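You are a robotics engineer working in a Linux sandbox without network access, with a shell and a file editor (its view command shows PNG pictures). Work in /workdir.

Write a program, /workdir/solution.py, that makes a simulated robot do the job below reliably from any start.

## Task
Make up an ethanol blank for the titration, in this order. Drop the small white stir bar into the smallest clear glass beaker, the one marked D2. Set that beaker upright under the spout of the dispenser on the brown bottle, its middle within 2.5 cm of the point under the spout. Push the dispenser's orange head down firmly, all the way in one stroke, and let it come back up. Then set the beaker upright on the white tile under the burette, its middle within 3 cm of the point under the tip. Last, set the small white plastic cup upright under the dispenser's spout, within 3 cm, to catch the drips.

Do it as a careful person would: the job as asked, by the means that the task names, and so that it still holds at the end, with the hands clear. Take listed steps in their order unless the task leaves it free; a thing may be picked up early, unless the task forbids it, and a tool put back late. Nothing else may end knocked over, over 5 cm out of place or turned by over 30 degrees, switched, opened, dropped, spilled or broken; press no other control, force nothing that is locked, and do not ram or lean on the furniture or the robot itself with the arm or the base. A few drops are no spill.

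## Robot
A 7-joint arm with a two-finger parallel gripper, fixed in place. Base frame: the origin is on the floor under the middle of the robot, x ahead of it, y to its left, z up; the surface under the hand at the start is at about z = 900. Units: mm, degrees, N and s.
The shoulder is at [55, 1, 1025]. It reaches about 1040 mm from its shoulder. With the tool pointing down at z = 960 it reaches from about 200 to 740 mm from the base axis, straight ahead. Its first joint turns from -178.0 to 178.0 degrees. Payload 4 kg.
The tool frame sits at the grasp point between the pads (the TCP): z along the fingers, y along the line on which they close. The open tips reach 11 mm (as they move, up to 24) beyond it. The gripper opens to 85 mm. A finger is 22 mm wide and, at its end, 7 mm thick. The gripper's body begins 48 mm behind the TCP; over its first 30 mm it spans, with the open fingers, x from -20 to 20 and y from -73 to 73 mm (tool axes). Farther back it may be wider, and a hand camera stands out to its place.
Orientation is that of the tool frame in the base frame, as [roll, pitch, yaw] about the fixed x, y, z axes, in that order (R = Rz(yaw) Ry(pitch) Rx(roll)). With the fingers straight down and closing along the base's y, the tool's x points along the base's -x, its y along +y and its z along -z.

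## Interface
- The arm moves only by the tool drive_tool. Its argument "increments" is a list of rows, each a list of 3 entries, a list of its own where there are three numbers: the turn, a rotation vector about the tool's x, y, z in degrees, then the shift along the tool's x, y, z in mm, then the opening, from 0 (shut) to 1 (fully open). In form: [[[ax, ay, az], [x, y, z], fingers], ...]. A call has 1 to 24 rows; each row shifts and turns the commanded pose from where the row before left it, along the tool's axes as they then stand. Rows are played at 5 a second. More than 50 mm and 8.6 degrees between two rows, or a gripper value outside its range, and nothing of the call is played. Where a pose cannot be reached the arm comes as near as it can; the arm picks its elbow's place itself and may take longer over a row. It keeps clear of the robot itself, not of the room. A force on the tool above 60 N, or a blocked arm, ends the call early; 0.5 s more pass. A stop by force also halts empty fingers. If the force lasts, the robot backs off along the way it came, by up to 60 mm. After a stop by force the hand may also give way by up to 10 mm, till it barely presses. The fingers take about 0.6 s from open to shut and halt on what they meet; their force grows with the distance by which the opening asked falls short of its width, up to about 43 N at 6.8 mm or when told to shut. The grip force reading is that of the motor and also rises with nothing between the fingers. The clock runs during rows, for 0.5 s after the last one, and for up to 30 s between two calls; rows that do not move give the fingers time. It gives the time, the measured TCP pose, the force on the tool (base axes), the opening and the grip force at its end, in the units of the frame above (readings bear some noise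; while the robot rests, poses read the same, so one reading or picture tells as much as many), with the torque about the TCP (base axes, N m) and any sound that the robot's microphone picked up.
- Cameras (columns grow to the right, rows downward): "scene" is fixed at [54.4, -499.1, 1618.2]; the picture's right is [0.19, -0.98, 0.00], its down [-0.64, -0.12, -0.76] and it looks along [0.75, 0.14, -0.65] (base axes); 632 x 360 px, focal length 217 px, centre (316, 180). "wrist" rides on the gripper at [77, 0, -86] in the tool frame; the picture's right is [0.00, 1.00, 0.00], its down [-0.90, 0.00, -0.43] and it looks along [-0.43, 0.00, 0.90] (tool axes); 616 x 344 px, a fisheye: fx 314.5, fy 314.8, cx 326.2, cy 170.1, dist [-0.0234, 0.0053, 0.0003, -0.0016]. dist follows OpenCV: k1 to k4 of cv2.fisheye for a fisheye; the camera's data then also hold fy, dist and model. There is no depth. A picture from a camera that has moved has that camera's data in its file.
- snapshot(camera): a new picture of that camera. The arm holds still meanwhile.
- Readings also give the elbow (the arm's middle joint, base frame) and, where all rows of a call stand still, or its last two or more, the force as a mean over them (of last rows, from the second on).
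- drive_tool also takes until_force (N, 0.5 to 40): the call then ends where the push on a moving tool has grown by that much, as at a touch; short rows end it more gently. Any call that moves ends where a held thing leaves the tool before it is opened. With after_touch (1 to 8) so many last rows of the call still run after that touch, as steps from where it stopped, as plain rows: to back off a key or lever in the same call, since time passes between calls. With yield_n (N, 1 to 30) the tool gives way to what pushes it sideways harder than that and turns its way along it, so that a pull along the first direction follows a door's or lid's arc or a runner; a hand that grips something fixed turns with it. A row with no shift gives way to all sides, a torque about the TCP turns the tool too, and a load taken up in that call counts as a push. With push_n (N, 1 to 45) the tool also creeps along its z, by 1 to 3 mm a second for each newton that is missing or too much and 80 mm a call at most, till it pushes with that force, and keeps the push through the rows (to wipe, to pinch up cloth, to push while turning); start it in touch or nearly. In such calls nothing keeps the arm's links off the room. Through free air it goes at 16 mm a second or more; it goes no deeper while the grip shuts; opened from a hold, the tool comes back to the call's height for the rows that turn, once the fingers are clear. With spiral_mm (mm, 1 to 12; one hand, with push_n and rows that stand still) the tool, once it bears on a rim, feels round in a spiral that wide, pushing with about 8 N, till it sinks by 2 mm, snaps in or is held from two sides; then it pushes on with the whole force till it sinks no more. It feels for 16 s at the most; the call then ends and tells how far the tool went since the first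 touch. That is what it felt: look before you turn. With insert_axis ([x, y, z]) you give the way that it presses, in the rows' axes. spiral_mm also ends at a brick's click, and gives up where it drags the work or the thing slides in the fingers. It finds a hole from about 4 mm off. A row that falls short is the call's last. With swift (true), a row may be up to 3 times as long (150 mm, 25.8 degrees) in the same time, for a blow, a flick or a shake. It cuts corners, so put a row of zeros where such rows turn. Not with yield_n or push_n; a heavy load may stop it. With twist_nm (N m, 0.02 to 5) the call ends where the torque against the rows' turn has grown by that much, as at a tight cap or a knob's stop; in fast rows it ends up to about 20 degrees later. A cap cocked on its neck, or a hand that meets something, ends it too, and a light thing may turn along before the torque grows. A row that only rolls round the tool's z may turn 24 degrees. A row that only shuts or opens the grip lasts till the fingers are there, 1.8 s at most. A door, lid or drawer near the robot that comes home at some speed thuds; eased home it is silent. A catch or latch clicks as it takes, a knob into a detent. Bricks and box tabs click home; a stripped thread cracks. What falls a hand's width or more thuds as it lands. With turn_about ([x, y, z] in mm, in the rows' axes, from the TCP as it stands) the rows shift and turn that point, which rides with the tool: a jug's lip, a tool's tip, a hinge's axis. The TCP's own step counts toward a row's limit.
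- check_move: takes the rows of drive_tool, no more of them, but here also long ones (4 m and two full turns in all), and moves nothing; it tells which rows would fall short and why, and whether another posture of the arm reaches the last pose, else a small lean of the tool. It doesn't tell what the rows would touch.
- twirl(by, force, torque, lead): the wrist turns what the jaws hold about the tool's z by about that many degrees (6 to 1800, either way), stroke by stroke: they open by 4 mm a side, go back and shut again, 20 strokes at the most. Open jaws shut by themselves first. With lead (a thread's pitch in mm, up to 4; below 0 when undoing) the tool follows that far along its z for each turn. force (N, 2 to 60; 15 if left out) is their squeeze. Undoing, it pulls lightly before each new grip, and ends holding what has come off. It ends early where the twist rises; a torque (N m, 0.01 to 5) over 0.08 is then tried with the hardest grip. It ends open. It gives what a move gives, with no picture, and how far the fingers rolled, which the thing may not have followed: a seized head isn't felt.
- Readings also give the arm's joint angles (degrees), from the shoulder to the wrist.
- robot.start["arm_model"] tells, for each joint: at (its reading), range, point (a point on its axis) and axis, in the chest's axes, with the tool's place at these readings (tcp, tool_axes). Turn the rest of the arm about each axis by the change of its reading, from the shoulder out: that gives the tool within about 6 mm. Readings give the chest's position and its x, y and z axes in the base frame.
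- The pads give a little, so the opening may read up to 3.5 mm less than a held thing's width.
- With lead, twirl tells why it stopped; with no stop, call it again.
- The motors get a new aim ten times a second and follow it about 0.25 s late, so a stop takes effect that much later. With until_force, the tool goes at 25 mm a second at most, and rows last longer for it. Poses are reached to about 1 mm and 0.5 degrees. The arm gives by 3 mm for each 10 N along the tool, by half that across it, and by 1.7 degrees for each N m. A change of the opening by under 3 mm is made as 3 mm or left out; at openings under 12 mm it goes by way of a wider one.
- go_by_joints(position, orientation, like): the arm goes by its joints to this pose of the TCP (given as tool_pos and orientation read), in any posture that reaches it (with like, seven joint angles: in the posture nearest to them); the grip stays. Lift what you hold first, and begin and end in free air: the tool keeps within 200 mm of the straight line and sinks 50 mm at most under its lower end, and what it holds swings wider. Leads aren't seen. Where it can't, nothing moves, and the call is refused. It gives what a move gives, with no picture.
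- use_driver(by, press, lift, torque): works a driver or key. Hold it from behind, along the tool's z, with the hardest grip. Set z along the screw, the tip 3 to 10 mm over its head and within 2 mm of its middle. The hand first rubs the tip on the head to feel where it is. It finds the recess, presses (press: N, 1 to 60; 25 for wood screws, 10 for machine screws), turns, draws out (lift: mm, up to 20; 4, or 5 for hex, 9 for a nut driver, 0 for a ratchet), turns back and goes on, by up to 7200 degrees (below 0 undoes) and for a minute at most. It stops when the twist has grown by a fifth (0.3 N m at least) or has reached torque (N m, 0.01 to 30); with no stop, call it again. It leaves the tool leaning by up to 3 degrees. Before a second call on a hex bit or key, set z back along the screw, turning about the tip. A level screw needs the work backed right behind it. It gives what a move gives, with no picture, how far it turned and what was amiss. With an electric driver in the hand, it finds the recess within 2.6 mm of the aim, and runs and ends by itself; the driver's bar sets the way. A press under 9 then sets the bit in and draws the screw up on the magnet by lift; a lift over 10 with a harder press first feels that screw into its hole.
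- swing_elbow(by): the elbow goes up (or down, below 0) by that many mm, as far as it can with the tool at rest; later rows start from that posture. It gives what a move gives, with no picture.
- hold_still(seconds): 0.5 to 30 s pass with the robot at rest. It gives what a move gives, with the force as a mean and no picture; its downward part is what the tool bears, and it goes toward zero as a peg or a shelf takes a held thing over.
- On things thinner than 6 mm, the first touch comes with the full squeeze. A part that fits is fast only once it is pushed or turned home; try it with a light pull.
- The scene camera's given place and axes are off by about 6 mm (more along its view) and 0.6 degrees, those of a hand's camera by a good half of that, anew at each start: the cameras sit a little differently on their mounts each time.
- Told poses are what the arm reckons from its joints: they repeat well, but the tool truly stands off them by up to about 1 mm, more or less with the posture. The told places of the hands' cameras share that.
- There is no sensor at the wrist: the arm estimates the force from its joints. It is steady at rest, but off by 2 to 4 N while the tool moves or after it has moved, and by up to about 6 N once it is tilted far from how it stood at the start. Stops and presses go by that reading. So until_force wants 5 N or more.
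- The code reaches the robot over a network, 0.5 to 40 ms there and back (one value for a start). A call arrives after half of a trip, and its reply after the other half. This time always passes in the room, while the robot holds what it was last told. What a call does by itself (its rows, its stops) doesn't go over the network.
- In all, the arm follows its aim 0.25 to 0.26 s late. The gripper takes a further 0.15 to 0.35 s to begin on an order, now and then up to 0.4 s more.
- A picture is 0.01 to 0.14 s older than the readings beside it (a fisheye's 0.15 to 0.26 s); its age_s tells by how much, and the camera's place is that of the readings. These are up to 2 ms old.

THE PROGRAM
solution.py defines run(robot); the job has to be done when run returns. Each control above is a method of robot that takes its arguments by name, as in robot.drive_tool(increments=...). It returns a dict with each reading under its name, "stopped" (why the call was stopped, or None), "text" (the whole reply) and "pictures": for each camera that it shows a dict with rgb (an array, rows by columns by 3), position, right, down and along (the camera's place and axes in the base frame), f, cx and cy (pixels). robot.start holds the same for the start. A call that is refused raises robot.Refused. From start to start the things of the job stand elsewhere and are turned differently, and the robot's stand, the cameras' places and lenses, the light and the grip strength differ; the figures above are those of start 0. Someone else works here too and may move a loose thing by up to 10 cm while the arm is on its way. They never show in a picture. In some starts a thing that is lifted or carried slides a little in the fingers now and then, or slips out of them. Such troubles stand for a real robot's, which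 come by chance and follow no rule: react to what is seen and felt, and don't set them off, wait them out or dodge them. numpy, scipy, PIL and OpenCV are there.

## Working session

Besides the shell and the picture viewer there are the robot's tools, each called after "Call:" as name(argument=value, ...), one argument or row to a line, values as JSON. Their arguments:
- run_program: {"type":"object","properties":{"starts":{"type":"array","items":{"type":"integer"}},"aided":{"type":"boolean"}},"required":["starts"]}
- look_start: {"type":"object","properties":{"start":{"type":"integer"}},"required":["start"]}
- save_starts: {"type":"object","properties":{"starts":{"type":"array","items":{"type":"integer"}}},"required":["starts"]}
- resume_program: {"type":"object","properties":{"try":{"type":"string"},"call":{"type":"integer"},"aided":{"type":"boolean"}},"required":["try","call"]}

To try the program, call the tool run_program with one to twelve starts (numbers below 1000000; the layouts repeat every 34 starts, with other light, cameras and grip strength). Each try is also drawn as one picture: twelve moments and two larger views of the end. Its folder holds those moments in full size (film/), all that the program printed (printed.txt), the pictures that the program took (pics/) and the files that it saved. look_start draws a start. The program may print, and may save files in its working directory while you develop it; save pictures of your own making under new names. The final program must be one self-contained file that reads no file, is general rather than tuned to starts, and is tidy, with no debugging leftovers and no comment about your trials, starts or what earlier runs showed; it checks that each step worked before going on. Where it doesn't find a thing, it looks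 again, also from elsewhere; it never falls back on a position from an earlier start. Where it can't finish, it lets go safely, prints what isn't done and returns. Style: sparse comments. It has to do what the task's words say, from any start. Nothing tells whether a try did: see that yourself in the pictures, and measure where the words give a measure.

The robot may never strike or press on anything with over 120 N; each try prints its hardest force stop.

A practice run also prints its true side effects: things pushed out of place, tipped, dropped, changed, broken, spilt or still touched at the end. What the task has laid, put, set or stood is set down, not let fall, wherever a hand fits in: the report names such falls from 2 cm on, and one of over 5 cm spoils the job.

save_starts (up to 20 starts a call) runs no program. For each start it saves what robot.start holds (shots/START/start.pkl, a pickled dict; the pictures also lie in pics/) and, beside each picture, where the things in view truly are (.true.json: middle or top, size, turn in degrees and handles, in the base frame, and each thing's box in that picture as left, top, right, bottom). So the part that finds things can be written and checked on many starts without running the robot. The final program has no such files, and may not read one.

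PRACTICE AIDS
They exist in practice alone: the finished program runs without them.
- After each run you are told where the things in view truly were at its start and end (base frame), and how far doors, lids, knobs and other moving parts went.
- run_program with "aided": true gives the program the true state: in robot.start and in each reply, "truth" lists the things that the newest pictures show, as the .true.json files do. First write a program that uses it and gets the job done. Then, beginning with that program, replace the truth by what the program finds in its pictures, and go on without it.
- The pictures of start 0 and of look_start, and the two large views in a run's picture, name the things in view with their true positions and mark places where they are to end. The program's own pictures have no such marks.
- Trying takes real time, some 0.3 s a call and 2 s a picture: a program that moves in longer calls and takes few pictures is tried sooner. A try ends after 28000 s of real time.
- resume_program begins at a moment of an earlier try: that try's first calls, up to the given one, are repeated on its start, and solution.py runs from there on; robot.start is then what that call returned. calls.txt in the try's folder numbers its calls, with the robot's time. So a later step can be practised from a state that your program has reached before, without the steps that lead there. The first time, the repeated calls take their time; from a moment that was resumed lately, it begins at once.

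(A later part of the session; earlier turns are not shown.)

Call:
resume_program(
  try="runs/031_start309",
  call=180,
  aided=true,
)

```text
start 309: the program ran to its end; ended at 225 s after 3 calls; force stops 0; side effects: none; picture: runs/032_start309/film.png
truly, at the start (base frame, mm): stir bar middle [638.0, 178.0, 905.0], turned 22.0 degrees; beaker middle [395.0, -11.0, 936.0], turned -160.0 degrees; dispenser filling spot top [576.0, -194.0, 900.0], turned -135.0 degrees; dispenser piston middle [672.0, -290.0, 1207.0], slid to -0.0 (shut 0.0, open 25.0); burette tile top [389.0, -417.0, 912.0], turned -135.0 degrees; sample cup middle [328.0, -129.0, 923.0], turned 172.0 degrees; measuring cylinder middle [665.0, 28.0, 1000.0], turned -135.0 degrees; bottle cap middle [742.0, -78.0, 1021.0], turned -135.0 degrees; bottle cap middle [827.0, 35.0, 1059.0], turned -135.0 degrees; media bottle middle [742.0, -78.0, 965.0], turned -135.0 degrees; media bottle middle [827.0, 35.0, 984.0], turned -135.0 degrees; conical flask middle [255.0, -184.0, 970.0], turned -135.0 degrees
truly, at the end (base frame, mm): stir bar middle [638.0, 178.0, 905.0], turned 22.0 degrees; beaker middle [343.0, 11.0, 936.0], turned -161.0 degrees; dispenser filling spot top [576.0, -194.0, 900.0], turned -135.0 degrees; dispenser piston middle [672.0, -290.0, 1207.0], slid to -0.0 (shut 0.0, open 25.0); burette tile top [389.0, -417.0, 912.0], turned -135.0 degrees; sample cup middle [328.0, -129.0, 923.0], turned 172.0 degrees; conical flask middle [255.0, -184.0, 970.0], turned -135.0 degrees; measuring cylinder middle [665.0, 28.0, 1000.0], turned -135.0 degrees; bottle cap middle [742.0, -78.0, 1021.0], turned -135.0 degrees
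truly, parts that move: dispenser piston slides from 0 (shut) to 25 (open) mm: -0 at the start, -0 to -0 on the way, -0 at the end; titration top drawer slides from 0 (shut) to 380 (open) mm: 0 at the start, 0 to 0 on the way, 0 at the end
start [-136.1, 3.7, -136.2, 80.9, 2.7, 101.7, 0.4] [32.1, -4.0, 1444.8] [3.3980e+02 1.0000e-01 1.1996e+03]
go [340, 0, 1200] [0, -3, 0, 82, 0, 102, 0] -> 217.7 [-136.0, 4.0, -136.0, 81.0, 3.0, 102.0, 0.0] [32.0, -4.9, 1445.2] None | time_s: 217.7 tool_pos: [339.7, -0.1, 1200.0] orientation: [ ... ] ft_torque: [-0.06, 0.07, -0.02] opening: 30.4 grip_force: 0.1 joint angles: [-135.8, 3.8, -135.9, 80.9, 2.6, 101.7, 0.2] elbow: [32.0, -4.9, 1445.2] chest position: [0.1, -0.1, 1024.8] chest axes: [[1.0, 0.0, 0.0], [0.0, 1.0, 0.0], [0.0, 0.0, 1.0]]
go [340, 0, 1200] [-70, -6, -60, 80, -5, 102, 9] -> 221.8 [-68.0, -6.0, -58.0, 81.0, -5.0, 102.0, 9.0] [33.9, 42.1, 1443.0] None | time_s: 221.8 tool_pos: [339.7, 0.1, 1200.3] orientation: [- ... 8] ft_torque: [-0.07, 0.1, -0.03] opening: 30.4 grip_force: 0.1 joint angles: [-67.6, -5.9, -57.7, 80.7, -5.1, 102.2, 8.9] elbow: [33.9, 42.1, 1443.0] chest position: [0.1, -0.1, 1024.8] chest axes: [[1.0, 0.0, 0.0], [0.0, 1.0, 0.0], [0.0, 0.0, 1.0]]
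go [340, 0, 1200] [0, -3, 0, 82, 0, 102, 0] -> 225.4 [-4.0, -4.0, -4.0, 82.0, -0.0, 102.0, 0.0] [33.2, -3.0, 1445.1] None | time_s: 225.4 tool_pos: [340.2, -0.2, 1199.9] orientation: [ ...  2.0] ft_torque: [0.14, 0.06, 0.09] opening: 30.4 grip_force: 0.0 joint angles: [-4.3, -3.5, -3.7, 81.6, -0.2, 102.1, 0.5] elbow: [33.2, -3.0, 1445.1] chest position: [0.1, -0.1, 1024.8] chest axes: [[1.0, 0.0, 0.0], [0.0, 1.0, 0.0], [0.0, 0.0, 1.0]]
```

```bash
cd /workdir && cat build.sh && wc -l src/*.py && cat src/a_core.py
```

```text
#!/bin/bash
cd /workdir
if [ "$1" = dev ]; then cat src/a_core.py src/b_vis.py src/c_job.py dev/spy.py > solution.py; else cat src/a_core.py src/b_vis.py src/c_job.py > solution.py; fi
python -c "import ast;ast.parse(open('solution.py').read())"
  303 src/a_core.py
  458 src/b_vis.py
  519 src/c_job.py
 1280 total
"""Makes up an ethanol blank: stir bar into the beaker, one stroke of ethanol, beaker to the tile, cup to the spout."""
import copy
from itertools import combinations, product

import cv2
import numpy as np
from scipy import ndimage
from scipy.spatial.transform import Rotation

BENCH, TILE = 900.0, 12.0
UP = np.array([0.0, 0.0, 1.0])
SHOULDER = np.array([60.0, 0.0, 1025.0])
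UPPER_ARM, FOREARM, HAND = 421.0, 314.0, 310.0
HOME = np.array([340.0, 0.0, 1200.0, 180.0, 0.0])
FULL = 85.0


class Failed(Exception):
    pass


def heading(degrees):
    a = np.radians(degrees)
    return np.stack([np.cos(a), np.sin(a), np.zeros_like(a)], -1)


def bearing(p, origin=SHOULDER):
    return np.degrees(np.arctan2(p[..., 1] - origin[1], p[..., 0] - origin[0]))


def unit(v):
    return v / (np.linalg.norm(v, axis=-1, keepdims=True) + 1e-9)


def dot(a, b):
    return (a * b).sum(-1)


def apart(a, b):
    return np.linalg.norm(np.asarray(a)[..., :2] - np.asarray(b)[..., :2], axis=-1)


def first(option):
    return option[0]


def lattice(*ranges):
    return np.stack(np.meshgrid(*ranges, indexing="ij"), -1).reshape(-1, len(ranges))


def spread(span, step):
    return step * np.arange(-(span // step), span // step + 1)


# ---------------------------------------------------------------- hand and clearance
# A pose is (x, y, z, swing, lean). The fingers close on a level line and lean away from the
# camera by `lean`, towards the compass direction `swing`, counted from the arm's outward line.

def axes(pose):
    ahead = heading(bearing(pose) + pose[..., 3])
    lean = np.radians(pose[..., 4])[..., None]
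    z = ahead * np.sin(lean) - UP * np.cos(lean)
    x = -ahead * np.cos(lean) - UP * np.sin(lean)
    return np.stack([x, np.cross(z, x), z], -1)


def facing(point, direction, lean):
    point = np.asarray(point, float)
    return np.array([*point, (direction - bearing(point)) % 360, lean])


def shifted(pose, shift):
    return facing(pose[:3] + shift, bearing(pose) + pose[3], pose[4])


def backed(pose, distance):
    return shifted(pose, -distance * axes(pose)[:, 2])


def tip_reach(opening):
    return np.interp(opening, [25, 51, 64, 85], [24, 20.5, 17, 11])


def hand_spheres(opening):
    half, tip = opening / 2, tip_reach(opening)
    knee, knuckle = np.array([half + 22, tip - 51]), np.array([60 + opening / 14, -69 - opening / 4])
    outline = [(half + 6, tip - back, 4) for back in (7, 20, 34)]
    outline += [(*(knee + (knuckle - knee) * s), 8) for s in np.linspace(0, 1, 5)]
    fingers = [(sx * x, sy * y, z, 7) for y, z, x in outline for sx in (-1, 1) for sy in (-1, 1)]
    body = [(0, -20, -74, 25), (0, 20, -74, 25), (0, 0, -120, 41), (0, 0, -155, 41), (0, 0, -195, 42),
            (0, 0, -235, 45), (0, 0, -275, 50), (0, 0, -HAND, 62)]
    box = [(-44, y, z, 14) for y in (-7, 7) for z in (-97, -115)]
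    cameras = [(81, 0, -103, 21), (55, 0, -115, 12), (56, -29, -158, 22), (56, 29, -158, 22)]
    return np.array(fingers + body + box + cameras, float)


def arm_margins(pose, frame):
    """Room left to the limits of the elbow-up arm (about mm), and points on its forearm."""
    x, z = frame[..., 0], frame[..., 2]
    reach = pose[..., :3] - HAND * z - SHOULDER
    span = np.linalg.norm(reach, axis=-1)
    side = unit(np.cross(UP, reach))
    cosine = np.clip((UPPER_ARM ** 2 + span ** 2 - FOREARM ** 2) / (2 * UPPER_ARM * span), -1, 1)[..., None]
    elbow = UPPER_ARM * (unit(reach) * cosine + np.cross(unit(reach), side) * np.sqrt(1 - cosine ** 2))
    fore = unit(reach - elbow)
    hinge = unit(np.cross(fore, z))
    bend = np.degrees(np.arccos(np.clip(dot(fore, z), -1, 1)))
    twist = np.degrees(np.arccos(np.clip(dot(hinge, side), -1, 1)))
    roll = np.degrees(np.arccos(np.clip(dot(np.cross(z, hinge), x), -1, 1)))
    outward = dot(reach, heading(bearing(pose)))
    margins = [span - 235, 745 - span, 3 * (119 - bend), 2.5 * (bend - 5), 1.5 * (172 - twist),
               1.5 * (172 - roll), np.linalg.norm(reach[..., :2], axis=-1) - 40, outward + 90]
    forearm = [SHOULDER + reach - back * fore for back in (80, 180, FOREARM)]
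    return np.stack(margins, -1), np.stack(forearm, -2)


def crowding(margins):
    return ((np.maximum(40 - margins, 0) / 15) ** 2 + np.maximum(10 - margins, 0) * 3).sum(-1)


def column_gaps(centres, radii, columns):
    """Least gap between the spheres and upright cylinders (x, y, radius, bottom, top)."""
    gaps = []
    for x, y, radius, bottom, top in np.array(columns, np.float32):
        out = np.sqrt((centres[..., 0] - x) ** 2 + (centres[..., 1] - y) ** 2) - radius
        over = np.maximum(bottom - centres[..., 2], centres[..., 2] - top)
        outside = np.sqrt(np.maximum(out, 0) ** 2 + np.maximum(over, 0) ** 2)
        gaps.append((outside + np.minimum(np.maximum(out, over), 0) - radii).min(-1))
    return np.min(gaps, 0)


class Room:
    """What the arm has to keep clear of."""
    BODY = [(*SHOULDER[:2], 55, 700, 1090), (-60, 165, 40, 700, 1500), (-60, 165, 100, 1480, 1700)]
    OWN = 10  # so many margins, the first, concern the robot alone

    def __init__(self):
        self.solids = {}
        self.ground = None

    def margins(self, pose, spheres, skip=None, laden=False):
        frame = axes(pose)
        limits, forearm = arm_margins(pose, frame)
        centres = pose[..., None, :3] + np.swapaxes(frame @ spheres[:, :3].T, -1, -2)
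        centres = np.concatenate([centres, forearm], -2).astype(np.float32)
        radii = np.concatenate([spheres[:, 3], [52] * 3]).astype(np.float32)
        gaps = [column_gaps(centres[..., :-1, :], radii[:-1], self.BODY),
                column_gaps(centres[..., -1:, :], radii[-1:], self.BODY) + 60]
        gaps += [column_gaps(centres, radii, columns) for name, columns in self.solids.items() if name != skip]
        gaps.append((self.ground.gap(centres) - radii).min(-1) if self.ground else np.full_like(gaps[0], 99))
        if laden:
            gaps.append(self.ground.inset(pose) + 20)
        return np.concatenate([limits, np.stack(gaps, -1)], -1)

    def judge(self, poses, spheres, skip=None):
        """How cramped these poses are, and their least gap to the things in the room."""
        margins = self.margins(np.array(poses), spheres, skip).min(0)
        return crowding(margins), margins[self.OWN:].min()

    def route(self, start, goal, spheres, skip=None, laden=False, level=False):
        """A short, roomy path of poses, and how much nearer than is safe it comes to anything."""
        rng = np.random.default_rng(0)
        weight = np.array([1, 1, 1, 2.0, 3.0])
        scatter = np.array([90, 90, 0, 50, 0] if level else [90, 90, 80, 40, 15], float)
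        ends = self.margins(np.array([start, goal]), spheres, skip, laden).min(0)

        def paths(vias, steps):
            knots = np.concatenate([np.broadcast_to(start, (len(vias), 1, 5)), vias,
                                    np.broadcast_to(goal, (len(vias), 1, 5))], 1)
            knots[..., 2] = np.maximum(knots[..., 2], min(start[2], goal[2]))
            knots[..., 3] = np.clip(knots[..., 3], 0, 360)
            s = np.linspace(0, 1, steps, endpoint=False)[:, None]
            legs = knots[:, :-1, None] * (1 - s) + knots[:, 1:, None] * s
            return np.concatenate([legs.reshape(len(vias), -1, 5), knots[:, -1:]], 1)

        def costs(path):
            lengths = np.linalg.norm(np.diff(path, axis=1) * weight, axis=-1)
            rate = 1 + crowding(self.margins((path[:, 1:] + path[:, :-1]) / 2, spheres, skip, laden))
            return (lengths * rate).sum(1) + (lengths ** 2).sum(1) / 60

        def lack(path, wanted):
            return np.maximum(np.minimum(wanted, ends - 3) - self.margins(path, spheres, skip, laden).min(0), 0)

        straight = start + (goal - start) * np.array([[0.25], [0.5], [0.75]])
        best = paths(straight[None], 30)[0]
        for boldness, wanted in ((1.0, 35), (1.5, 15), (2.0, 15), (1.2, 8), (2.5, 8)):
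            if not lack(best, wanted).any():
                break
            mean, sway, elite = straight, np.tile(scatter * boldness, (3, 1)), straight[None]
            for _ in range(14):
                noise = rng.normal(size=(90, 3, 5)) * 0.75 + rng.normal(size=(90, 1, 5)) * 0.65
                vias = np.concatenate([elite, mean + sway * noise])
                elite = vias[np.argsort(costs(paths(vias, 8)))[:10]]
                mean, sway = elite.mean(0), 0.7 * elite.std(0) + 0.3 * sway
            best = min(paths(elite[:1], 30)[0], best, key=lambda path: round(lack(path, 15).sum()))
        return best, lack(best, 2)[self.OWN:].max()


# ---------------------------------------------------------------- arm

class Arm:
    def __init__(self, robot):
        self.robot = robot
        self.state = robot.start
        self.opening = FULL

    @property
    def position(self):
        return np.array(self.state["tool_pos"], float)

    @property
    def frame(self):
        return Rotation.from_euler("xyz", self.state["orientation"], degrees=True).as_matrix()

    @property
    def pose(self):
        _, y, z = self.frame.T
        ahead = np.cross(y, UP)
        return facing(self.position, bearing(ahead, (0, 0)), np.degrees(np.arctan2(z @ ahead, -z[2])))

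    @property
    def width(self):
        return self.state["opening"]

    @property
    def upward_force(self):
        return self.state["contact_force"][2]

    @property
    def wound(self):
        base, _, upper_arm = self.state["joint angles"][:3]
        return abs(base) > 135 or abs(upper_arm) > 100

    def unfold(self):
        """Bring the arm into the elbow-up posture that all planning assumes."""
        for home in HOME[:3] + [(0, 0, 0), (40, 0, 30), (-20, -60, 0), (20, 60, 50)]:
            count = int(np.linalg.norm(home - self.position) / 30) + 1
            self.play(np.linspace(self.position, home, count + 1)[1:], [self.frame] * count)
            self.state = self.robot.swing_elbow(by=300)
            try:
                self.state = self.robot.go_by_joints(position=home.tolist(), orientation=[180, 0, 0],
                                                     like=[0, -3, 0, 82, 0, 102, 0])
                return
            except self.robot.Refused:
                continue
        raise Failed("the arm does not get into its working posture")

    def play(self, points, frames, **options):
        """One call, with a row for each waypoint; returns why it was stopped, if it was."""
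        point, frame, rows = self.position, self.frame, []
        for next_point, next_frame in zip(points, frames):
            turn = Rotation.from_matrix(frame.T @ next_frame).as_rotvec(degrees=True)
            turn *= min(1, 8.5 / (np.linalg.norm(turn) + 1e-9))
            shift = frame.T @ (next_point - point)
            shift *= min(1, 49 / (np.linalg.norm(shift) + 1e-9))
            rows.append([turn.tolist(), shift.tolist(), self.opening / FULL])
            point, frame = point + frame @ shift, frame @ Rotation.from_rotvec(turn, degrees=True).as_matrix()
        self.state = self.robot.drive_tool(increments=rows, **options)
        return self.state["stopped"]

    def follow(self, path, step, rows=10, watch=None, **options):
        """Follow the poses, some rows at a time; returns what kept it from the end, if anything."""
        frames = axes(path)
        turns = np.degrees(Rotation.from_matrix(np.swapaxes(frames[:-1], 1, 2) @ frames[1:]).magnitude())
        shifts = np.linalg.norm(np.diff(path[:, :3], axis=0), axis=1)
        effort = np.cumsum(np.append(0, np.maximum(shifts / step, turns / min(7.5, 2 + step / 5)) + 1e-6))
        marks = np.linspace(0, effort[-1], int(np.ceil(effort[-1])) + 1)[1:]
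        poses = np.column_stack([np.interp(marks, effort, column) for column in path.T])
        for leg in np.array_split(poses, -(-len(poses) // rows)):
            for retry in (False, True):
                stopped = self.play(leg[:, :3], axes(leg), **options)
                if stopped:
                    return stopped
                turn = np.degrees(Rotation.from_matrix(self.frame.T @ axes(leg[-1])).magnitude())
                short = np.linalg.norm(self.position - leg[-1, :3]) > 7 or turn > 5
                elbow = arm_margins(self.pose, self.frame)[1][-1]
                if short or self.state["elbow"][2] < elbow[2] - 25:
                    self.state = self.robot.swing_elbow(by=300)
                if not short:
                    break
                if retry:
                    return "out of reach"
                leg = leg[np.argmin(np.linalg.norm(leg - self.pose, axis=1)):]
            trouble = watch and watch()
            if trouble:
                return trouble
        return None

    def shift(self, step, count):
        """Equal rows in one call, however far the hand lags behind them."""
        return self.play(self.position + np.outer(np.arange(1, count + 1), step), [self.frame] * count)

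    def line(self, goal, step=20, **options):
        return self.follow(np.linspace(self.pose, goal, 30), step, **options)

    def grip(self, opening):
        self.opening = float(opening)
        self.state = self.robot.drive_tool(increments=[[[0, 0, 0], [0, 0, 0], self.opening / FULL]])
        return self.width

    def picture(self):
        self.state = self.robot.hold_still(seconds=0.5)
        return self.robot.snapshot(camera="wrist")["pictures"]["wrist"]
```

```bash
cd /workdir && cat src/c_job.py
```

```text
# ---------------------------------------------------------------- the job

class Job:
    SWEEPS = ((320, 1215, -5, (-75, -52, -30, -8, 14, 36, 58)),
              (310, 1215, -32, (58, 40, 20, 0, -25, -50, -75)),
              (370, 1300, -66, (-80, -55, -30, -5, 20, 45)))
    CARRY, APPROACH = 25, 85

    def __init__(self, robot):
        self.arm, self.room = Arm(robot), Room()
        self.places, self.guesses, self.failed_picks = {}, {}, []
        self.head = self.spot = self.tile = self.mounting = self.held = None
        self.sunk = self.tilt = 0

    # -------- moving and looking

    def spheres(self):
        if isinstance(self.held, Vessel):
            return self.held.spheres(self.arm.frame)
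        return hand_spheres(self.arm.width)

    def travel(self, goal, step=30):
        """Go to the pose round everything known, unwinding the arm first; says whether the hand got there."""
        if self.arm.wound and goal is not HOME and self.travel(HOME):
            self.arm.unfold()
        path, lack = self.room.route(self.arm.pose, goal, self.spheres(), laden=self.held is not None)
        return lack == 0 and not self.arm.follow(path, step)

    def withdraw(self):
        """Draw the open hand away from whatever stands between or beside its fingers."""
        pose, hand = self.arm.pose, hand_spheres(self.arm.width)
        goals = [shifted(backed(pose, back * self.APPROACH), up * self.APPROACH * UP)
                 for back, up in ((1, 0), (0.6, 0.5), (0, 0.8))]
        self.arm.line(min(goals, key=lambda goal: self.room.judge(np.linspace(pose, goal, 7)[1:], hand)[0]), 12)

    def look(self):
        picture = self.arm.picture()
        fingers = hand_spheres(self.arm.width)[:34]
        fingers[:, :3] = self.arm.position + fingers[:, :3] @ self.arm.frame.T
        view = View(picture, fingers)
        if self.mounting is not None:
            view.eye += self.mounting @ view.axes
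        return view

    def look_at(self, point, avoid, slants=(0, 15, 30, 45)):
        """A picture of the point from a roomy place that is not near the eyes to avoid."""
        options = []
        for turn, slant, distance in product(range(-90, 91, 30), slants, (220, 290)):
            direction = bearing(point) + turn
            eye = point + distance * (np.cos(np.radians(slant)) * UP - np.sin(np.radians(slant)) * heading(direction))
            frame = axes(facing(eye, direction + 180, -slant - 19))
            pose = facing(eye - frame @ [77, 0, -86], direction + 180, -slant - 19)
            cramped, gap = self.room.judge([pose], self.spheres())
            if gap > 10 and all(np.linalg.norm(eye - other) > 70 for other in avoid):
                options.append((cramped + abs(turn) / 60 + slant / 20 + distance / 70, pose, eye))
        for _, pose, eye in sorted(options, key=first)[:4]:
            if self.travel(pose):
                avoid.append(eye)
                break
        return self.look()

    def sweep(self, radius, height, lean, bearings):
        poses = [np.array([*(SHOULDER + radius * heading(degrees))[:2], height, 180, lean]) for degrees in bearings]
        if not self.travel(poses[0]) and self.arm.position[2] < height - 30:
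            raise Failed("the hand cannot get up to look round")
        views = [self.look()]
        for pose in poses[1:]:
            self.arm.line(pose, 35)
            views.append(self.look())
        return views

    def survey(self, aside=0):
        """Look over the whole bench; chart it and note where the loose things seem to be."""
        near, middle, far = (self.sweep(radius, height, lean, np.add(bearings, aside))
                             for radius, height, lean, bearings in self.SWEEPS)
        views = near + middle + far
        if self.mounting is None:
            self.mounting = mounting_error(views, self.arm.position, self.arm.frame)
            for view in views:
                view.eye += self.mounting @ view.axes
        if self.head is None:
            self.head = find_head(far)
        if self.spot is None and self.head is not None:
            self.spot = find_spout(far, self.head)
        if self.tile is None:
            self.tile = find_burette(far)
        if self.spot is None or self.tile is None:
            return False
        self.note_fixtures()
        ground = Ground(views)
        known = [(self.head, 110), (self.spot, 40), (self.tile, 60)]
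        for thing in (BEAKER, CUP, BAR):
            found = search(thing, near + middle, np.append(SHOULDER[:2], BENCH), 740,
                           lambda cells: (ground.inset(cells) > -12) & self.off_bottle(cells))
            self.guesses[thing] = [place for support, place in found[:4] if support > thing.maybe]
            if thing is not BAR and self.guesses[thing]:
                self.note(thing, self.guesses[thing][0])
                known.append((self.places[thing], thing.rim + 12))
        ground.settle(known)
        self.room.ground = ground
        return True

    def note_fixtures(self):
        (x, y, z), spot, tile = self.head, self.spot[:2], self.tile[:2]
        stand = tile + 175 * heading(bearing(self.tile))[:2]
        self.room.solids.update({
            "bottle": [(x, y, 67, BENCH, z - 105), (x, y, 27, BENCH, z + 15)],
            "spout": [(*spot, 7, z - 140, z - 80)] + [(*(spot + ((x, y) - spot) * s), 22, z - 88, z - 64)
                                                       for s in (0.15, 0.4, 0.65)],
            "burette": [(*tile, 6, 1085, 1125), (*tile, 42, 1120, 1155), (*tile, 18, 1120, 1800),
                        (*tile, 45, 1320, 1400), (*stand, 95, BENCH, 1800)]})

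    def note(self, thing, place):
        self.places[thing] = place
        if thing is not BAR:
            self.room.solids[thing] = [(*place[:2], thing.rim + 1, BENCH, place[2] + thing.height + 1)]

    def off_bottle(self, points):
        return apart(points, self.head) > 85

    def levels(self, point):
        return (BENCH, BENCH + TILE) if apart(point, self.tile) < 230 else (BENCH,)

    def spot_in(self, view, thing, around, span):
        """Where the picture plainly shows the thing within the span, or None."""
        found = [(support + 0.2 * ((level > BENCH) == (apart(place, self.tile) < 90)), place)
                 for level in self.levels(around)
                 for support, place in search(thing, [view], np.append(around[:2], level), span, self.off_bottle)[:1]
                 if support > thing.surely]
        return max(found, key=first, default=(0, None))[1]

    def sight(self, thing, guess, rescues=3):
        """Look for the thing near the guess, from up to three sides; a cup that has toppled is stood up."""
        eyes, views = [], []
        for _ in range(3):
            views.append(self.look_at(guess[:3] + thing.height / 2 * UP, eyes))
            place = self.spot_in(views[-1], thing, guess, 135)
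            if place is not None:
                self.note(thing, place)
                if apart(place, guess) < 35:
                    return place
                guess, eyes = place, []
        toppled = find_toppled_cup(views, guess) if thing is CUP and rescues else None
        if toppled is None:
            return None
        self.stand_cup_up(toppled)
        return self.sight(thing, self.places[thing], rescues - 1)

    def comb(self):
        """Look for the bar all over the bench from close by, where the hand shades the glare that may hide it."""
        ground = self.room.ground
        cells = ground.cells[shrink(ground.bench, 4) & (apart(ground.cells, SHOULDER) < 580)]
        while len(cells):
            detours = apart(cells, self.arm.position) + apart(cells, self.places[BEAKER])
            point = np.append(cells[np.argmin(detours)], BENCH)
            cells = cells[apart(cells, point) > 115]
            place = self.spot_in(self.look_at(point, [], slants=(0, 15, 30)), BAR, point, 150)
            if place is not None:
                yield place

    def leads(self, thing):
        """Where to look for the thing, starting with where it was last seen."""
        yield from [self.places[thing]] if thing in self.places else self.guesses[thing]
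        for aside in (-10, -5):
            if thing is BAR:
                yield from self.comb()
            self.survey(aside)
            yield from self.guesses[thing]

    def find(self, thing):
        """The thing's place, as seen from close by just now."""
        for guess in self.leads(thing):
            place = self.sight(thing, guess)
            if place is not None:
                return place
        raise Failed(f"the {thing.name} is not to be found" + ("" if thing is BAR else " standing upright"))

    def check_neighbours(self, thing, start, end):
        """Look anew at each other vessel near this stretch, since someone may have moved it."""
        way = np.linspace(start[:2], end[:2], 12)
        for other in (BEAKER, CUP):
            if other is not thing and other in self.places and apart(way, self.places[other]).min() < 240:
                self.find(other)

    # -------- stir bar

    def bar_grasp(self, place):
        options = []
        for flip, skew in product((0, 180), range(-45, 46, 15)):
            opening = 30 + abs(skew) ** 2 / 130
            pose = facing(place[:3] + (tip_reach(0) + 1.5) * UP, place[3] + flip + skew, 0)
            cramped, gap = self.room.judge(np.linspace(pose, backed(pose, 75), 8), hand_spheres(opening))
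            options.append((cramped + (skew / 14) ** 2 + abs(pose[3] - 180) / 100, gap, opening, pose))
        return min(options, key=first)[1:]

    def pick_bar(self, place):
        gap, opening, grasp = self.bar_grasp(place)
        if gap < 4 and self.make_room(place, BAR):
            return False
        self.arm.grip(opening)
        if not self.travel(backed(grasp, 75)):
            return False
        place = self.spot_in(self.look(), BAR, place, 15)
        if place is None:
            return False
        grasp = shifted(grasp, np.append(place[:2] - grasp[:2], 0))
        self.arm.line(backed(grasp, 15), 15)
        self.arm.line(grasp, 4, until_force=12)
        if BAR.fills(self.arm.grip(0)):
            self.held = BAR
        else:
            self.arm.grip(opening)
        self.arm.line(backed(grasp, 100), 15)
        return self.held is BAR

    def lower_bar(self):
        """Bring the held bar just inside the beaker's rim; says whether it got there."""
        for _ in range(4):
            place = self.places[BEAKER]
            mouth = place[:3] + (BEAKER.height + tip_reach(0) - 13) * UP
            options = [np.array([*mouth, swing, 0]) for swing in range(30, 331, 10)]
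            pose = min(options, key=lambda pose: abs(pose[3] - self.arm.pose[3]) / 100 + self.room.judge(
                np.linspace(pose, backed(pose, 55), 6), hand_spheres(16), BEAKER)[0])
            if not self.travel(backed(pose, 55), 20) or not BAR.fills(self.arm.width):
                return False
            seen = self.spot_in(self.look(), BEAKER, place, 15)
            if seen is None:
                self.find(BEAKER)
                continue
            self.note(BEAKER, seen)
            pose = shifted(pose, np.append(seen[:2] - place[:2], 0))
            if self.arm.line(backed(pose, 22), 10) or not BAR.fills(self.arm.width):
                return False
            self.arm.line(pose, 3, until_force=6)
            return True
        return False

    def put_bar_back(self):
        grasp = self.bar_grasp(self.places[BAR])[2]
        self.travel(backed(grasp, 75), 20)
        self.arm.line(shifted(self.arm.pose, (grasp[2] - self.arm.position[2]) * UP), 5, rows=24, until_force=8)
        self.held = None
        self.arm.grip(25)
        self.withdraw()

    def bar_is_in(self):
        """Whether it shows there from two sides, as a lamp's reflection would not."""
        eyes, sightings = [], 0
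        for _ in range(4):
            view = self.look_at(self.places[BEAKER][:3] + 10 * UP, eyes, slants=(0, 10, 20))
            beaker = self.spot_in(view, BEAKER, self.places[BEAKER], 135)
            if beaker is not None:
                self.note(BEAKER, beaker)
                sightings += bar_inside(view, beaker)
            if sightings == 2:
                return True
        return False

    def drop_bar(self):
        self.find(BEAKER)
        inside = False
        for _ in range(7):
            place = self.find(BAR)
            self.check_neighbours(BAR, place, place)
            if inside and apart(place, self.places[BEAKER]) < 18:
                return
            if not self.pick_bar(place):
                continue
            inside = self.lower_bar()
            if not inside and self.arm.width > 3:
                self.put_bar_back()
                continue
            self.held = None
            self.places[BAR] = np.append(self.arm.position[:2], (BENCH, 0))
            self.arm.grip(16)
            self.arm.line(shifted(self.arm.pose, max(1050 - self.arm.position[2], 5) * UP), 12)
            self.arm.grip(FULL)
            if apart(self.arm.position, self.places[BEAKER]) < 60 and self.bar_is_in():
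                return
        raise Failed("the stir bar does not get into the beaker")

    # -------- vessels

    def grasps(self, vessel, place, lean):
        """Ways to hold the vessel at this place, each with how cramped it is."""
        options = []
        for direction in range(0, 360, 10):
            pose = backed(facing(place[:3] + vessel.hold * UP, direction, lean), 3)
            swept = [*np.linspace(pose, backed(pose, self.APPROACH), 7), shifted(pose, self.CARRY * UP)]
            options.append((self.room.judge(swept, hand_spheres(FULL), vessel)[0], pose))
        return options

    def ease(self, vessel, place, lean):
        return min(cramped for cramped, _ in self.grasps(vessel, place, lean))

    def plan_move(self, vessel, place, target, lean):
        """The grasp, and the level path at carrying height that ends over the target."""
        picks, puts = self.grasps(vessel, place, lean), self.grasps(vessel, target, lean)
        picks = [(cost + 5 * sum(np.abs(pick - failed).max() < 25 for failed in self.failed_picks), pick)
                 for cost, pick in picks]
        laden = vessel.spheres(axes(picks[0][1]))
        pairs = [(a + b + abs(pick[3] - put[3]) / 40, pick, put) for (a, pick), (b, put) in product(picks, puts)]
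        plans = []
        for cost, pick, put in sorted(pairs, key=first):
            if any(abs(pick[3] - path[0, 3]) + abs(put[3] - path[-1, 3]) < 35 for _, _, path in plans):
                continue
            height = max(pick[2], put[2]) + self.CARRY
            ends = [shifted(pose, (height - pose[2]) * UP) for pose in (pick, put)]
            path, lack = self.room.route(*ends, laden, vessel, laden=True, level=True)
            margins = self.room.margins(path, laden, vessel, laden=True).min(0)
            plans.append((cost + crowding(margins) + 100 * lack, pick, path))
            if margins.min() > 15 or len(plans) == 6:
                break
        return min(plans, key=first)[1:]

    def slid(self):
        """Look at the vessel in the hand, and say what is amiss with it, if anything."""
        self.sunk = self.tilt = 0
        if not self.held.fills(self.arm.width):
            return "lost"
        self.sunk, self.tilt = pose_in_hand(self.held, self.look(), self.arm.pose)
        return "slid" if abs(self.sunk) > 9 or abs(self.tilt) > 20 else None

    def carry(self, path):
        """Take the held vessel along the path till it slides, though not to stop at the tile's edge."""
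        trouble = self.arm.line(path[0], 8) or self.slid() or self.arm.follow(path, 12, rows=5, watch=self.slid)
        if trouble == "slid" and 20 < apart(self.arm.position, self.tile) < 190:
            rest = path[np.argmin(apart(path, self.arm.position)):] + np.append(max(self.sunk, 0) * UP, (0, 0))
            self.arm.follow(np.vstack([self.arm.pose, rest]), 12, rows=24)
            self.slid()

    def release(self):
        """Set the held vessel down where it is, upright, and draw the hand away."""
        vessel = self.held
        surface = BENCH + TILE * (apart(self.arm.position, self.tile) < 60)
        for _ in range(2):
            if abs(self.tilt) > 20:
                self.right(self.tilt)
                self.slid()
        for force in (6, 10):
            height = self.arm.position[2] - (surface + vessel.hold + self.sunk)
            if vessel.fills(self.arm.width) and (force == 6 or height > 10):
                self.arm.line(shifted(self.arm.pose, -(max(height, 0) + 14) * UP), 3, rows=24, until_force=force)
        self.held, self.sunk, self.tilt = None, 0, 0
        self.arm.grip(FULL)
        self.note(vessel, np.append(self.arm.position[:2], (surface, 0)))
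        self.withdraw()

    def right(self, tilt):
        """Lean the hand so that the vessel, swung by this angle, hangs upright again."""
        pose, options = self.arm.pose, []
        ahead = heading(bearing(pose) + pose[3])
        for back, share in product((0, 30, 60, 90), (1, 0.7, 0.4)):
            moved = shifted(pose, -back * ahead)
            leant = np.append(moved[:4], np.clip(pose[4] - share * tilt, min(pose[4], 0), 58))
            swept = np.vstack([np.linspace(pose, moved, 4), np.linspace(moved, leant, 5)])
            cramped, gap = self.room.judge(swept, self.spheres(), self.held)
            options.append((cramped + back / 20 + 30 * (1 - share) + 100 * (gap < 2), swept))
        self.arm.follow(min(options, key=first)[1], 8)

    def close_on(self, vessel, pick):
        if self.arm.line(pick, 10) or not vessel.fills(self.arm.grip(vessel.width - 8.5)):
            self.arm.grip(FULL)
            self.withdraw()
            return False
        self.held = vessel
        return True

    def take(self, vessel, pick):
        """Close the hand on the vessel, if it still stands where it was seen; says whether it is held."""
        place, approach = self.places[vessel], backed(pick, self.APPROACH)
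        self.arm.grip(FULL)
        if not self.travel(approach) or (self.arm.wound and not self.travel(approach)):
            return False
        seen = stayed(vessel, self.look(), place, self.levels(place))
        if seen is None:
            return False
        offset, across = (seen - place)[:3], axes(pick)[:, 1]
        return self.close_on(vessel, shifted(pick, across * (offset @ across) + UP * offset[2]))

    def transfer(self, vessel, target, lean):
        """One go at picking the vessel up and setting it down on the target."""
        pick, path = self.plan_move(vessel, self.places[vessel], target, lean)
        if self.take(vessel, pick):
            self.carry(path)
            self.release()
        else:
            self.failed_picks.append(pick)

    def stand_cup_up(self, place):
        """Take the toppled cup across its middle from the side of its mouth, raise it and set it down."""
        self.note(CUP, place)
        hold = place[:3] + TOPPLED_CUP.height / 2 * UP + (CUP.hold + 3 - CUP.height / 2) * heading(place[3])
        options = []
        for flip, raised, leans in ((0, 47, (-35, -20)), (180, -62, (20, 6))):
            puts = self.grasps(CUP, place, raised)
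            for lean, skew in product(leans, (-12, 0, 12)):
                pick = backed(facing(hold, place[3] + flip + skew, lean), 6)
                swept = np.linspace(pick, backed(pick, self.APPROACH), 7)
                cramped, gap = self.room.judge(swept, hand_spheres(FULL), CUP)
                cramped += (abs(skew) + abs(lean - leans[0])) / 4 + flip / 60
                options += [(cramped + cost + abs(pick[3] - put[3]) / 40, pick, put) for cost, put in puts if gap > 2]
        if not options:
            raise Failed("the cup has toppled where the hand cannot take it")
        _, pick, put = min(options, key=first)
        ends = [shifted(pose, self.CARRY * UP) for pose in (pick, put)]
        path, lack = self.room.route(*ends, CUP.spheres(axes(put)), CUP, laden=True, level=True)
        self.arm.grip(FULL)
        if lack == 0 and self.travel(backed(pick, self.APPROACH)) and self.close_on(CUP, pick):
            self.arm.follow(np.vstack([self.arm.pose, path]), 10)
            self.slid()
            self.release()

    def set_aside(self, vessel, *keep_free):
        """Shift the vessel to a roomy spot near by, with the hand as steep as its present place calls for."""
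        here, ground = self.places[vessel], self.room.ground
        spots = np.append(here[:2], BENCH) + lattice(spread(225, 15), spread(225, 15), (0,))
        gaps = [ground.gap(spots + 30 * UP), 2 * ground.inset(spots), apart(spots, self.tile) - 110,
                apart(spots, SHOULDER) - 150, *(apart(spots, point) - 20 for point in (self.spot, *keep_free))]
        gaps += [column_gaps(spots[:, None] + 30 * UP, 0, columns)
                 for name, columns in self.room.solids.items() if name is not vessel]
        roominess = np.minimum(np.min(gaps, 0), 110) - apart(spots, here) / 8
        spot = min(spots[np.argsort(-roominess)[:6]], key=lambda spot: self.ease(vessel, spot, vessel.lean))
        lean = min((vessel.lean, 30, 15, 0), key=lambda lean: self.ease(vessel, here, lean) - lean / 10)
        self.transfer(vessel, spot, lean)

    def make_room(self, place, thing):
        """Set aside a vessel that stands too near the place for the hand to take or put the thing there."""
        for other in (BEAKER, CUP):
            if other is not thing and other in self.places and apart(self.places[other], place) < 85:
                self.set_aside(other, place)
                self.find(other)
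                return True
        return False

    def move(self, vessel, target, tolerance):
        """Stand the vessel on the target, and see that it stands there."""
        for _ in range(12):
            place = self.find(vessel)
            if apart(place, target) < tolerance:
                return
            self.check_neighbours(vessel, place, target)
            if self.make_room(target, vessel):
                continue
            cramped = self.ease(vessel, place, vessel.lean)
            if cramped > 25 and min(self.ease(vessel, place, lean) for lean in (0, 15, 30)) < cramped - 10:
                self.set_aside(vessel)
            else:
                self.transfer(vessel, target, vessel.lean)
        raise Failed(f"the {vessel.name} does not get to its place")

    # -------- dispenser

    def head_is_up(self):
        eyes = []
        for _ in range(3):
            view = self.look_at(self.head, eyes, slants=(50, 60))
            if any(np.linalg.norm(np.cross(self.head - view.eye, ray)) < 10 for _, ray, _ in orange_rays(view)):
                return True
        return False

    def dispense(self):
        if not self.head_is_up():
            raise Failed("the dispenser's head is not where it was seen")
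        self.arm.grip(0)
        options = [facing(self.head + 60 * UP - 9 * heading(bearing(self.head) + turn),
                          bearing(self.head) + turn + 180, -45) for turn in range(-45, 46, 15)]
        above = min(options, key=lambda pose: abs(pose[3] - 180) / 30 + self.room.judge(
            np.linspace(pose, shifted(pose, -50 * UP), 4), hand_spheres(0), "bottle")[0])
        if not self.travel(shifted(above, 20 * UP)) or self.arm.line(above, 8):
            raise Failed("the hand cannot get over the dispenser's head")
        unloaded = self.arm.upward_force
        self.arm.shift(-14.5 * UP, 5)
        depth, push = above[2] - self.arm.position[2], self.arm.upward_force - unloaded
        self.arm.shift(9 * UP, 10)
        self.arm.grip(FULL)
        if push < 10 or not 36 < depth < 60:
            raise Failed("the dispenser's head did not go down by a whole stroke")
        if not self.head_is_up():
            raise Failed("the dispenser's head did not come back up")

    # -------- all of it

    def prepare(self):
        self.arm.unfold()
        if not any(self.survey(aside) for aside in (0, -10, -5)):
            raise Failed("the dispenser's spout or the burette is not to be found")

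    def finish(self):
        self.move(BEAKER, self.tile + TILE * UP, 18)
        self.move(CUP, self.spot, 18)
        self.travel(HOME)

    def let_go(self):
        if self.held is BAR:
            self.put_bar_back()
        elif self.held:
            self.release()


def run(robot):
    job = Job(robot)
    steps = [("look over the bench", job.prepare),
             ("drop the stir bar into the beaker", job.drop_bar),
             ("set the beaker under the spout", lambda: job.move(BEAKER, job.spot, 10)),
             ("push the dispenser's head", job.dispense),
             ("set the beaker on the tile", lambda: job.move(BEAKER, job.tile + TILE * UP, 12)),
             ("set the cup under the spout", lambda: job.move(CUP, job.spot, 12)),
             ("see that both still stand in place, and clear the hand", job.finish)]
    for index, (_, step) in enumerate(steps):
        try:
            step()
        except (Failed, robot.Refused) as reason:
            job.let_go()
            print(f"Stopped: {reason}. Not done: {'; '.join(name for name, _ in steps[index:])}.")
            return
    print("Done.")
```

```bash
cd /workdir && ls runs | tail -20 && tail -25 solution.py && cat dev/blind.py && cat dev/spy.py && for d in $(ls -d runs/032* runs/033* runs/034* 2>/dev/null); do echo $d; cat $d/printed.txt | head -30; done
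```

```text
029_start415
030_start301
030_start302
030_start303
030_start304
030_start305
030_start306
030_start307
030_start415
031_start303
031_start305
031_start307
031_start308
031_start309
031_start310
031_start311
031_start312
031_start314
031_start315
032_start309
        return self.follow(np.linspace(self.pose, goal, 30), step, **options)

    def grip(self, opening):
        self.opening = float(opening)
        self.state = self.robot.drive_tool(increments=[[[0, 0, 0], [0, 0, 0], self.opening / FULL]])
        return self.width

    def picture(self):
        self.state = self.robot.hold_still(seconds=0.5)
        return self.robot.snapshot(camera="wrist")["pictures"]["wrist"]


def run(robot):
    arm = Arm(robot)
    print("start", arm.state["joint angles"], arm.state["elbow"], arm.position)
    def go(pos, like, ori=(180, 0, 0)):
        try:
            r = robot.go_by_joints(position=list(pos), orientation=list(ori), **({"like": like} if like else {}))
            arm.state = r
            print("go", pos, like, "->", r["time_s"], np.round(r["joint angles"]).tolist(), r["elbow"], r["stopped"], "|", r["text"][:60].replace("\n", " "), "...", r["text"][-250:].replace("\n", " "))
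        except robot.Refused as e:
            print("go", pos, like, "refused:", e)
    go([340, 0, 1200], [0, -3, 0, 82, 0, 102, 0])
    go([340, 0, 1200], [-70, -6, -60, 80, -5, 102, 9])
    go([340, 0, 1200], [0, -3, 0, 82, 0, 102, 0])

_survey, _spot_in, _state = Job.survey, Job.spot_in, {"comb": 0}
def _survey2(self, aside=0):
    ok = _survey(self, aside)
    if aside == 0: self.guesses[BAR] = []
    return ok
Job.survey = _survey2
_comb = Job.comb
def _comb2(self):
    _state["comb"] += 1
    found = []
    for place in _comb(self):
        print("=== comb found", place.round())
        found.append(place)
    yield from found
Job.comb = _comb2


import pickle, time, sys, traceback
class Spy:
    def __init__(s, robot):
        s.robot = robot; s.Refused = robot.Refused; s.start = robot.start; s.T = {}; s.last = robot.start; s.n = 0; s.note(robot.start); s.pics = []
    def note(s, r):
        for t in r.get("truth") or []:
            if t["name"] == "beaker" and t["size"][2] > 80: continue
            old = s.T.get(t["name"]); s.T[t["name"]] = t
            if t["name"] == "beaker" and t["size"][2] > 80: continue
            if t["name"] in ("stir bar", "beaker", "sample cup", "conical flask", "measuring cylinder", "spoon spatula") and (not old or np.abs(np.subtract(old["centre"], t["centre"])).max() > 0 or old["tilt"] != t["tilt"]):
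                print("     ~", t["name"], t["centre"], "tilt", t["tilt"], "yaw", t["yaw"], "rel", np.subtract(t["centre"], s.last["tool_pos"]).round())
    def __getattr__(s, name):
        def call(**k):
            r = getattr(s.robot, name)(**k); s.n += 1
            if "tool_pos" in r: s.last = r
            if name == "snapshot":
                tag = "/".join(STACK[-3:])
                if "sweep" in STACK: tag = "sweep"
                print("  pic", len(s.pics), tag)
                s.pics.append((tag, {a: b for a, b in r["pictures"][k["camera"]].items()}, r.get("truth"), s.last["tool_pos"], s.last["orientation"], s.last["opening"]))
            elif name not in ("check_move", "hold_still"):
                print("  #%d %s t=%.1f" % (s.n, name, r["time_s"]), r["tool_pos"], "open", r["opening"], r["grip_force"], "F", r["contact_force"], "q", np.round(r["joint angles"]).astype(int).tolist(), (r["stopped"] or "")[:70], [(k, v) for k, v in r.items() if k not in s.start and k not in ("stopped", "text") and "turn about" not in k] or "")
            s.note(r)
            return r
        return call
STACK = []
def brief(x):
    if isinstance(x, (Vessel, Bar)): return x.name
    if isinstance(x, np.ndarray): return str(np.round(x, 1).tolist()) if x.size < 8 else "arr"
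    if isinstance(x, (float, np.floating)): return "%.2f" % x
    if isinstance(x, (list, tuple)): return "(" + ", ".join(brief(y) for y in x[:4]) + ")"
    if isinstance(x, (View, Job, Room, Arm)) or callable(x): return "."
    return str(x)
def traced(f, name, quiet=False):
    def g(*a, **k):
        if not quiet: print("> " * len(STACK) + name, *[brief(x) for x in a if brief(x) != "."])
        STACK.append(name); t = time.process_time()
        try: r = f(*a, **k)
        finally: STACK.pop()
        if r is not None or quiet: print("< " * len(STACK) + name, *([brief(x) for x in a[:1] if brief(x) != "."] if quiet else []), "=", brief(r), "[%.1fs]" % (time.process_time() - t))
        return r
    return g
for _n in "survey sweep find pick_bar lower_bar bar_is_in release right move head_is_up dispense let_go withdraw drop_bar carry set_aside transfer put_bar_back finish stand_cup_up".split():
    if hasattr(Job, _n): setattr(Job, _n, traced(getattr(Job, _n), _n))
for _n in "plan_move bar_grasp travel slid".split():
    setattr(Job, _n, traced(getattr(Job, _n), _n, True))
for _n in "find_toppled_cup search bar_inside stayed pose_in_hand find_head find_spout find_burette mounting_error".split():
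    globals()[_n] = traced(globals()[_n], _n, True)
real_run = run
def run(robot):
    out = sys.stdout
    sys.stdout = open("log.txt", "w", buffering=1)
    robot = Spy(robot); t = time.time()
    try:
        real_run(robot)
    except Exception:
        traceback.print_exc(file=sys.stdout)
    pickle.dump(robot.pics, open("pics.pkl", "wb"))
    sys.stdout = out
    print(open("log.txt").read().splitlines()[-1][:200], "| pics", len(robot.pics), "calls", robot.n, "wall %d" % (time.time() - t))
runs/032_start309
start [-136.1, 3.7, -136.2, 80.9, 2.7, 101.7, 0.4] [32.1, -4.0, 1444.8] [3.3980e+02 1.0000e-01 1.1996e+03]
go [340, 0, 1200] [0, -3, 0, 82, 0, 102, 0] -> 217.7 [-136.0, 4.0, -136.0, 81.0, 3.0, 102.0, 0.0] [32.0, -4.9, 1445.2] None | time_s: 217.7 tool_pos: [339.7, -0.1, 1200.0] orientation: [ ... ] ft_torque: [-0.06, 0.07, -0.02] opening: 30.4 grip_force: 0.1 joint angles: [-135.8, 3.8, -135.9, 80.9, 2.6, 101.7, 0.2] elbow: [32.0, -4.9, 1445.2] chest position: [0.1, -0.1, 1024.8] chest axes: [[1.0, 0.0, 0.0], [0.0, 1.0, 0.0], [0.0, 0.0, 1.0]]
go [340, 0, 1200] [-70, -6, -60, 80, -5, 102, 9] -> 221.8 [-68.0, -6.0, -58.0, 81.0, -5.0, 102.0, 9.0] [33.9, 42.1, 1443.0] None | time_s: 221.8 tool_pos: [339.7, 0.1, 1200.3] orientation: [- ... 8] ft_torque: [-0.07, 0.1, -0.03] opening: 30.4 grip_force: 0.1 joint angles: [-67.6, -5.9, -57.7, 80.7, -5.1, 102.2, 8.9] elbow: [33.9, 42.1, 1443.0] chest position: [0.1, -0.1, 1024.8] chest axes: [[1.0, 0.0, 0.0], [0.0, 1.0, 0.0], [0.0, 0.0, 1.0]]
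go [340, 0, 1200] [0, -3, 0, 82, 0, 102, 0] -> 225.4 [-4.0, -4.0, -4.0, 82.0, -0.0, 102.0, 0.0] [33.2, -3.0, 1445.1] None | time_s: 225.4 tool_pos: [340.2, -0.2, 1199.9] orientation: [ ...  2.0] ft_torque: [0.14, 0.06, 0.09] opening: 30.4 grip_force: 0.0 joint angles: [-4.3, -3.5, -3.7, 81.6, -0.2, 102.1, 0.5] elbow: [33.2, -3.0, 1445.1] chest position: [0.1, -0.1, 1024.8] chest axes: [[1.0, 0.0, 0.0], [0.0, 1.0, 0.0], [0.0, 0.0, 1.0]]
```

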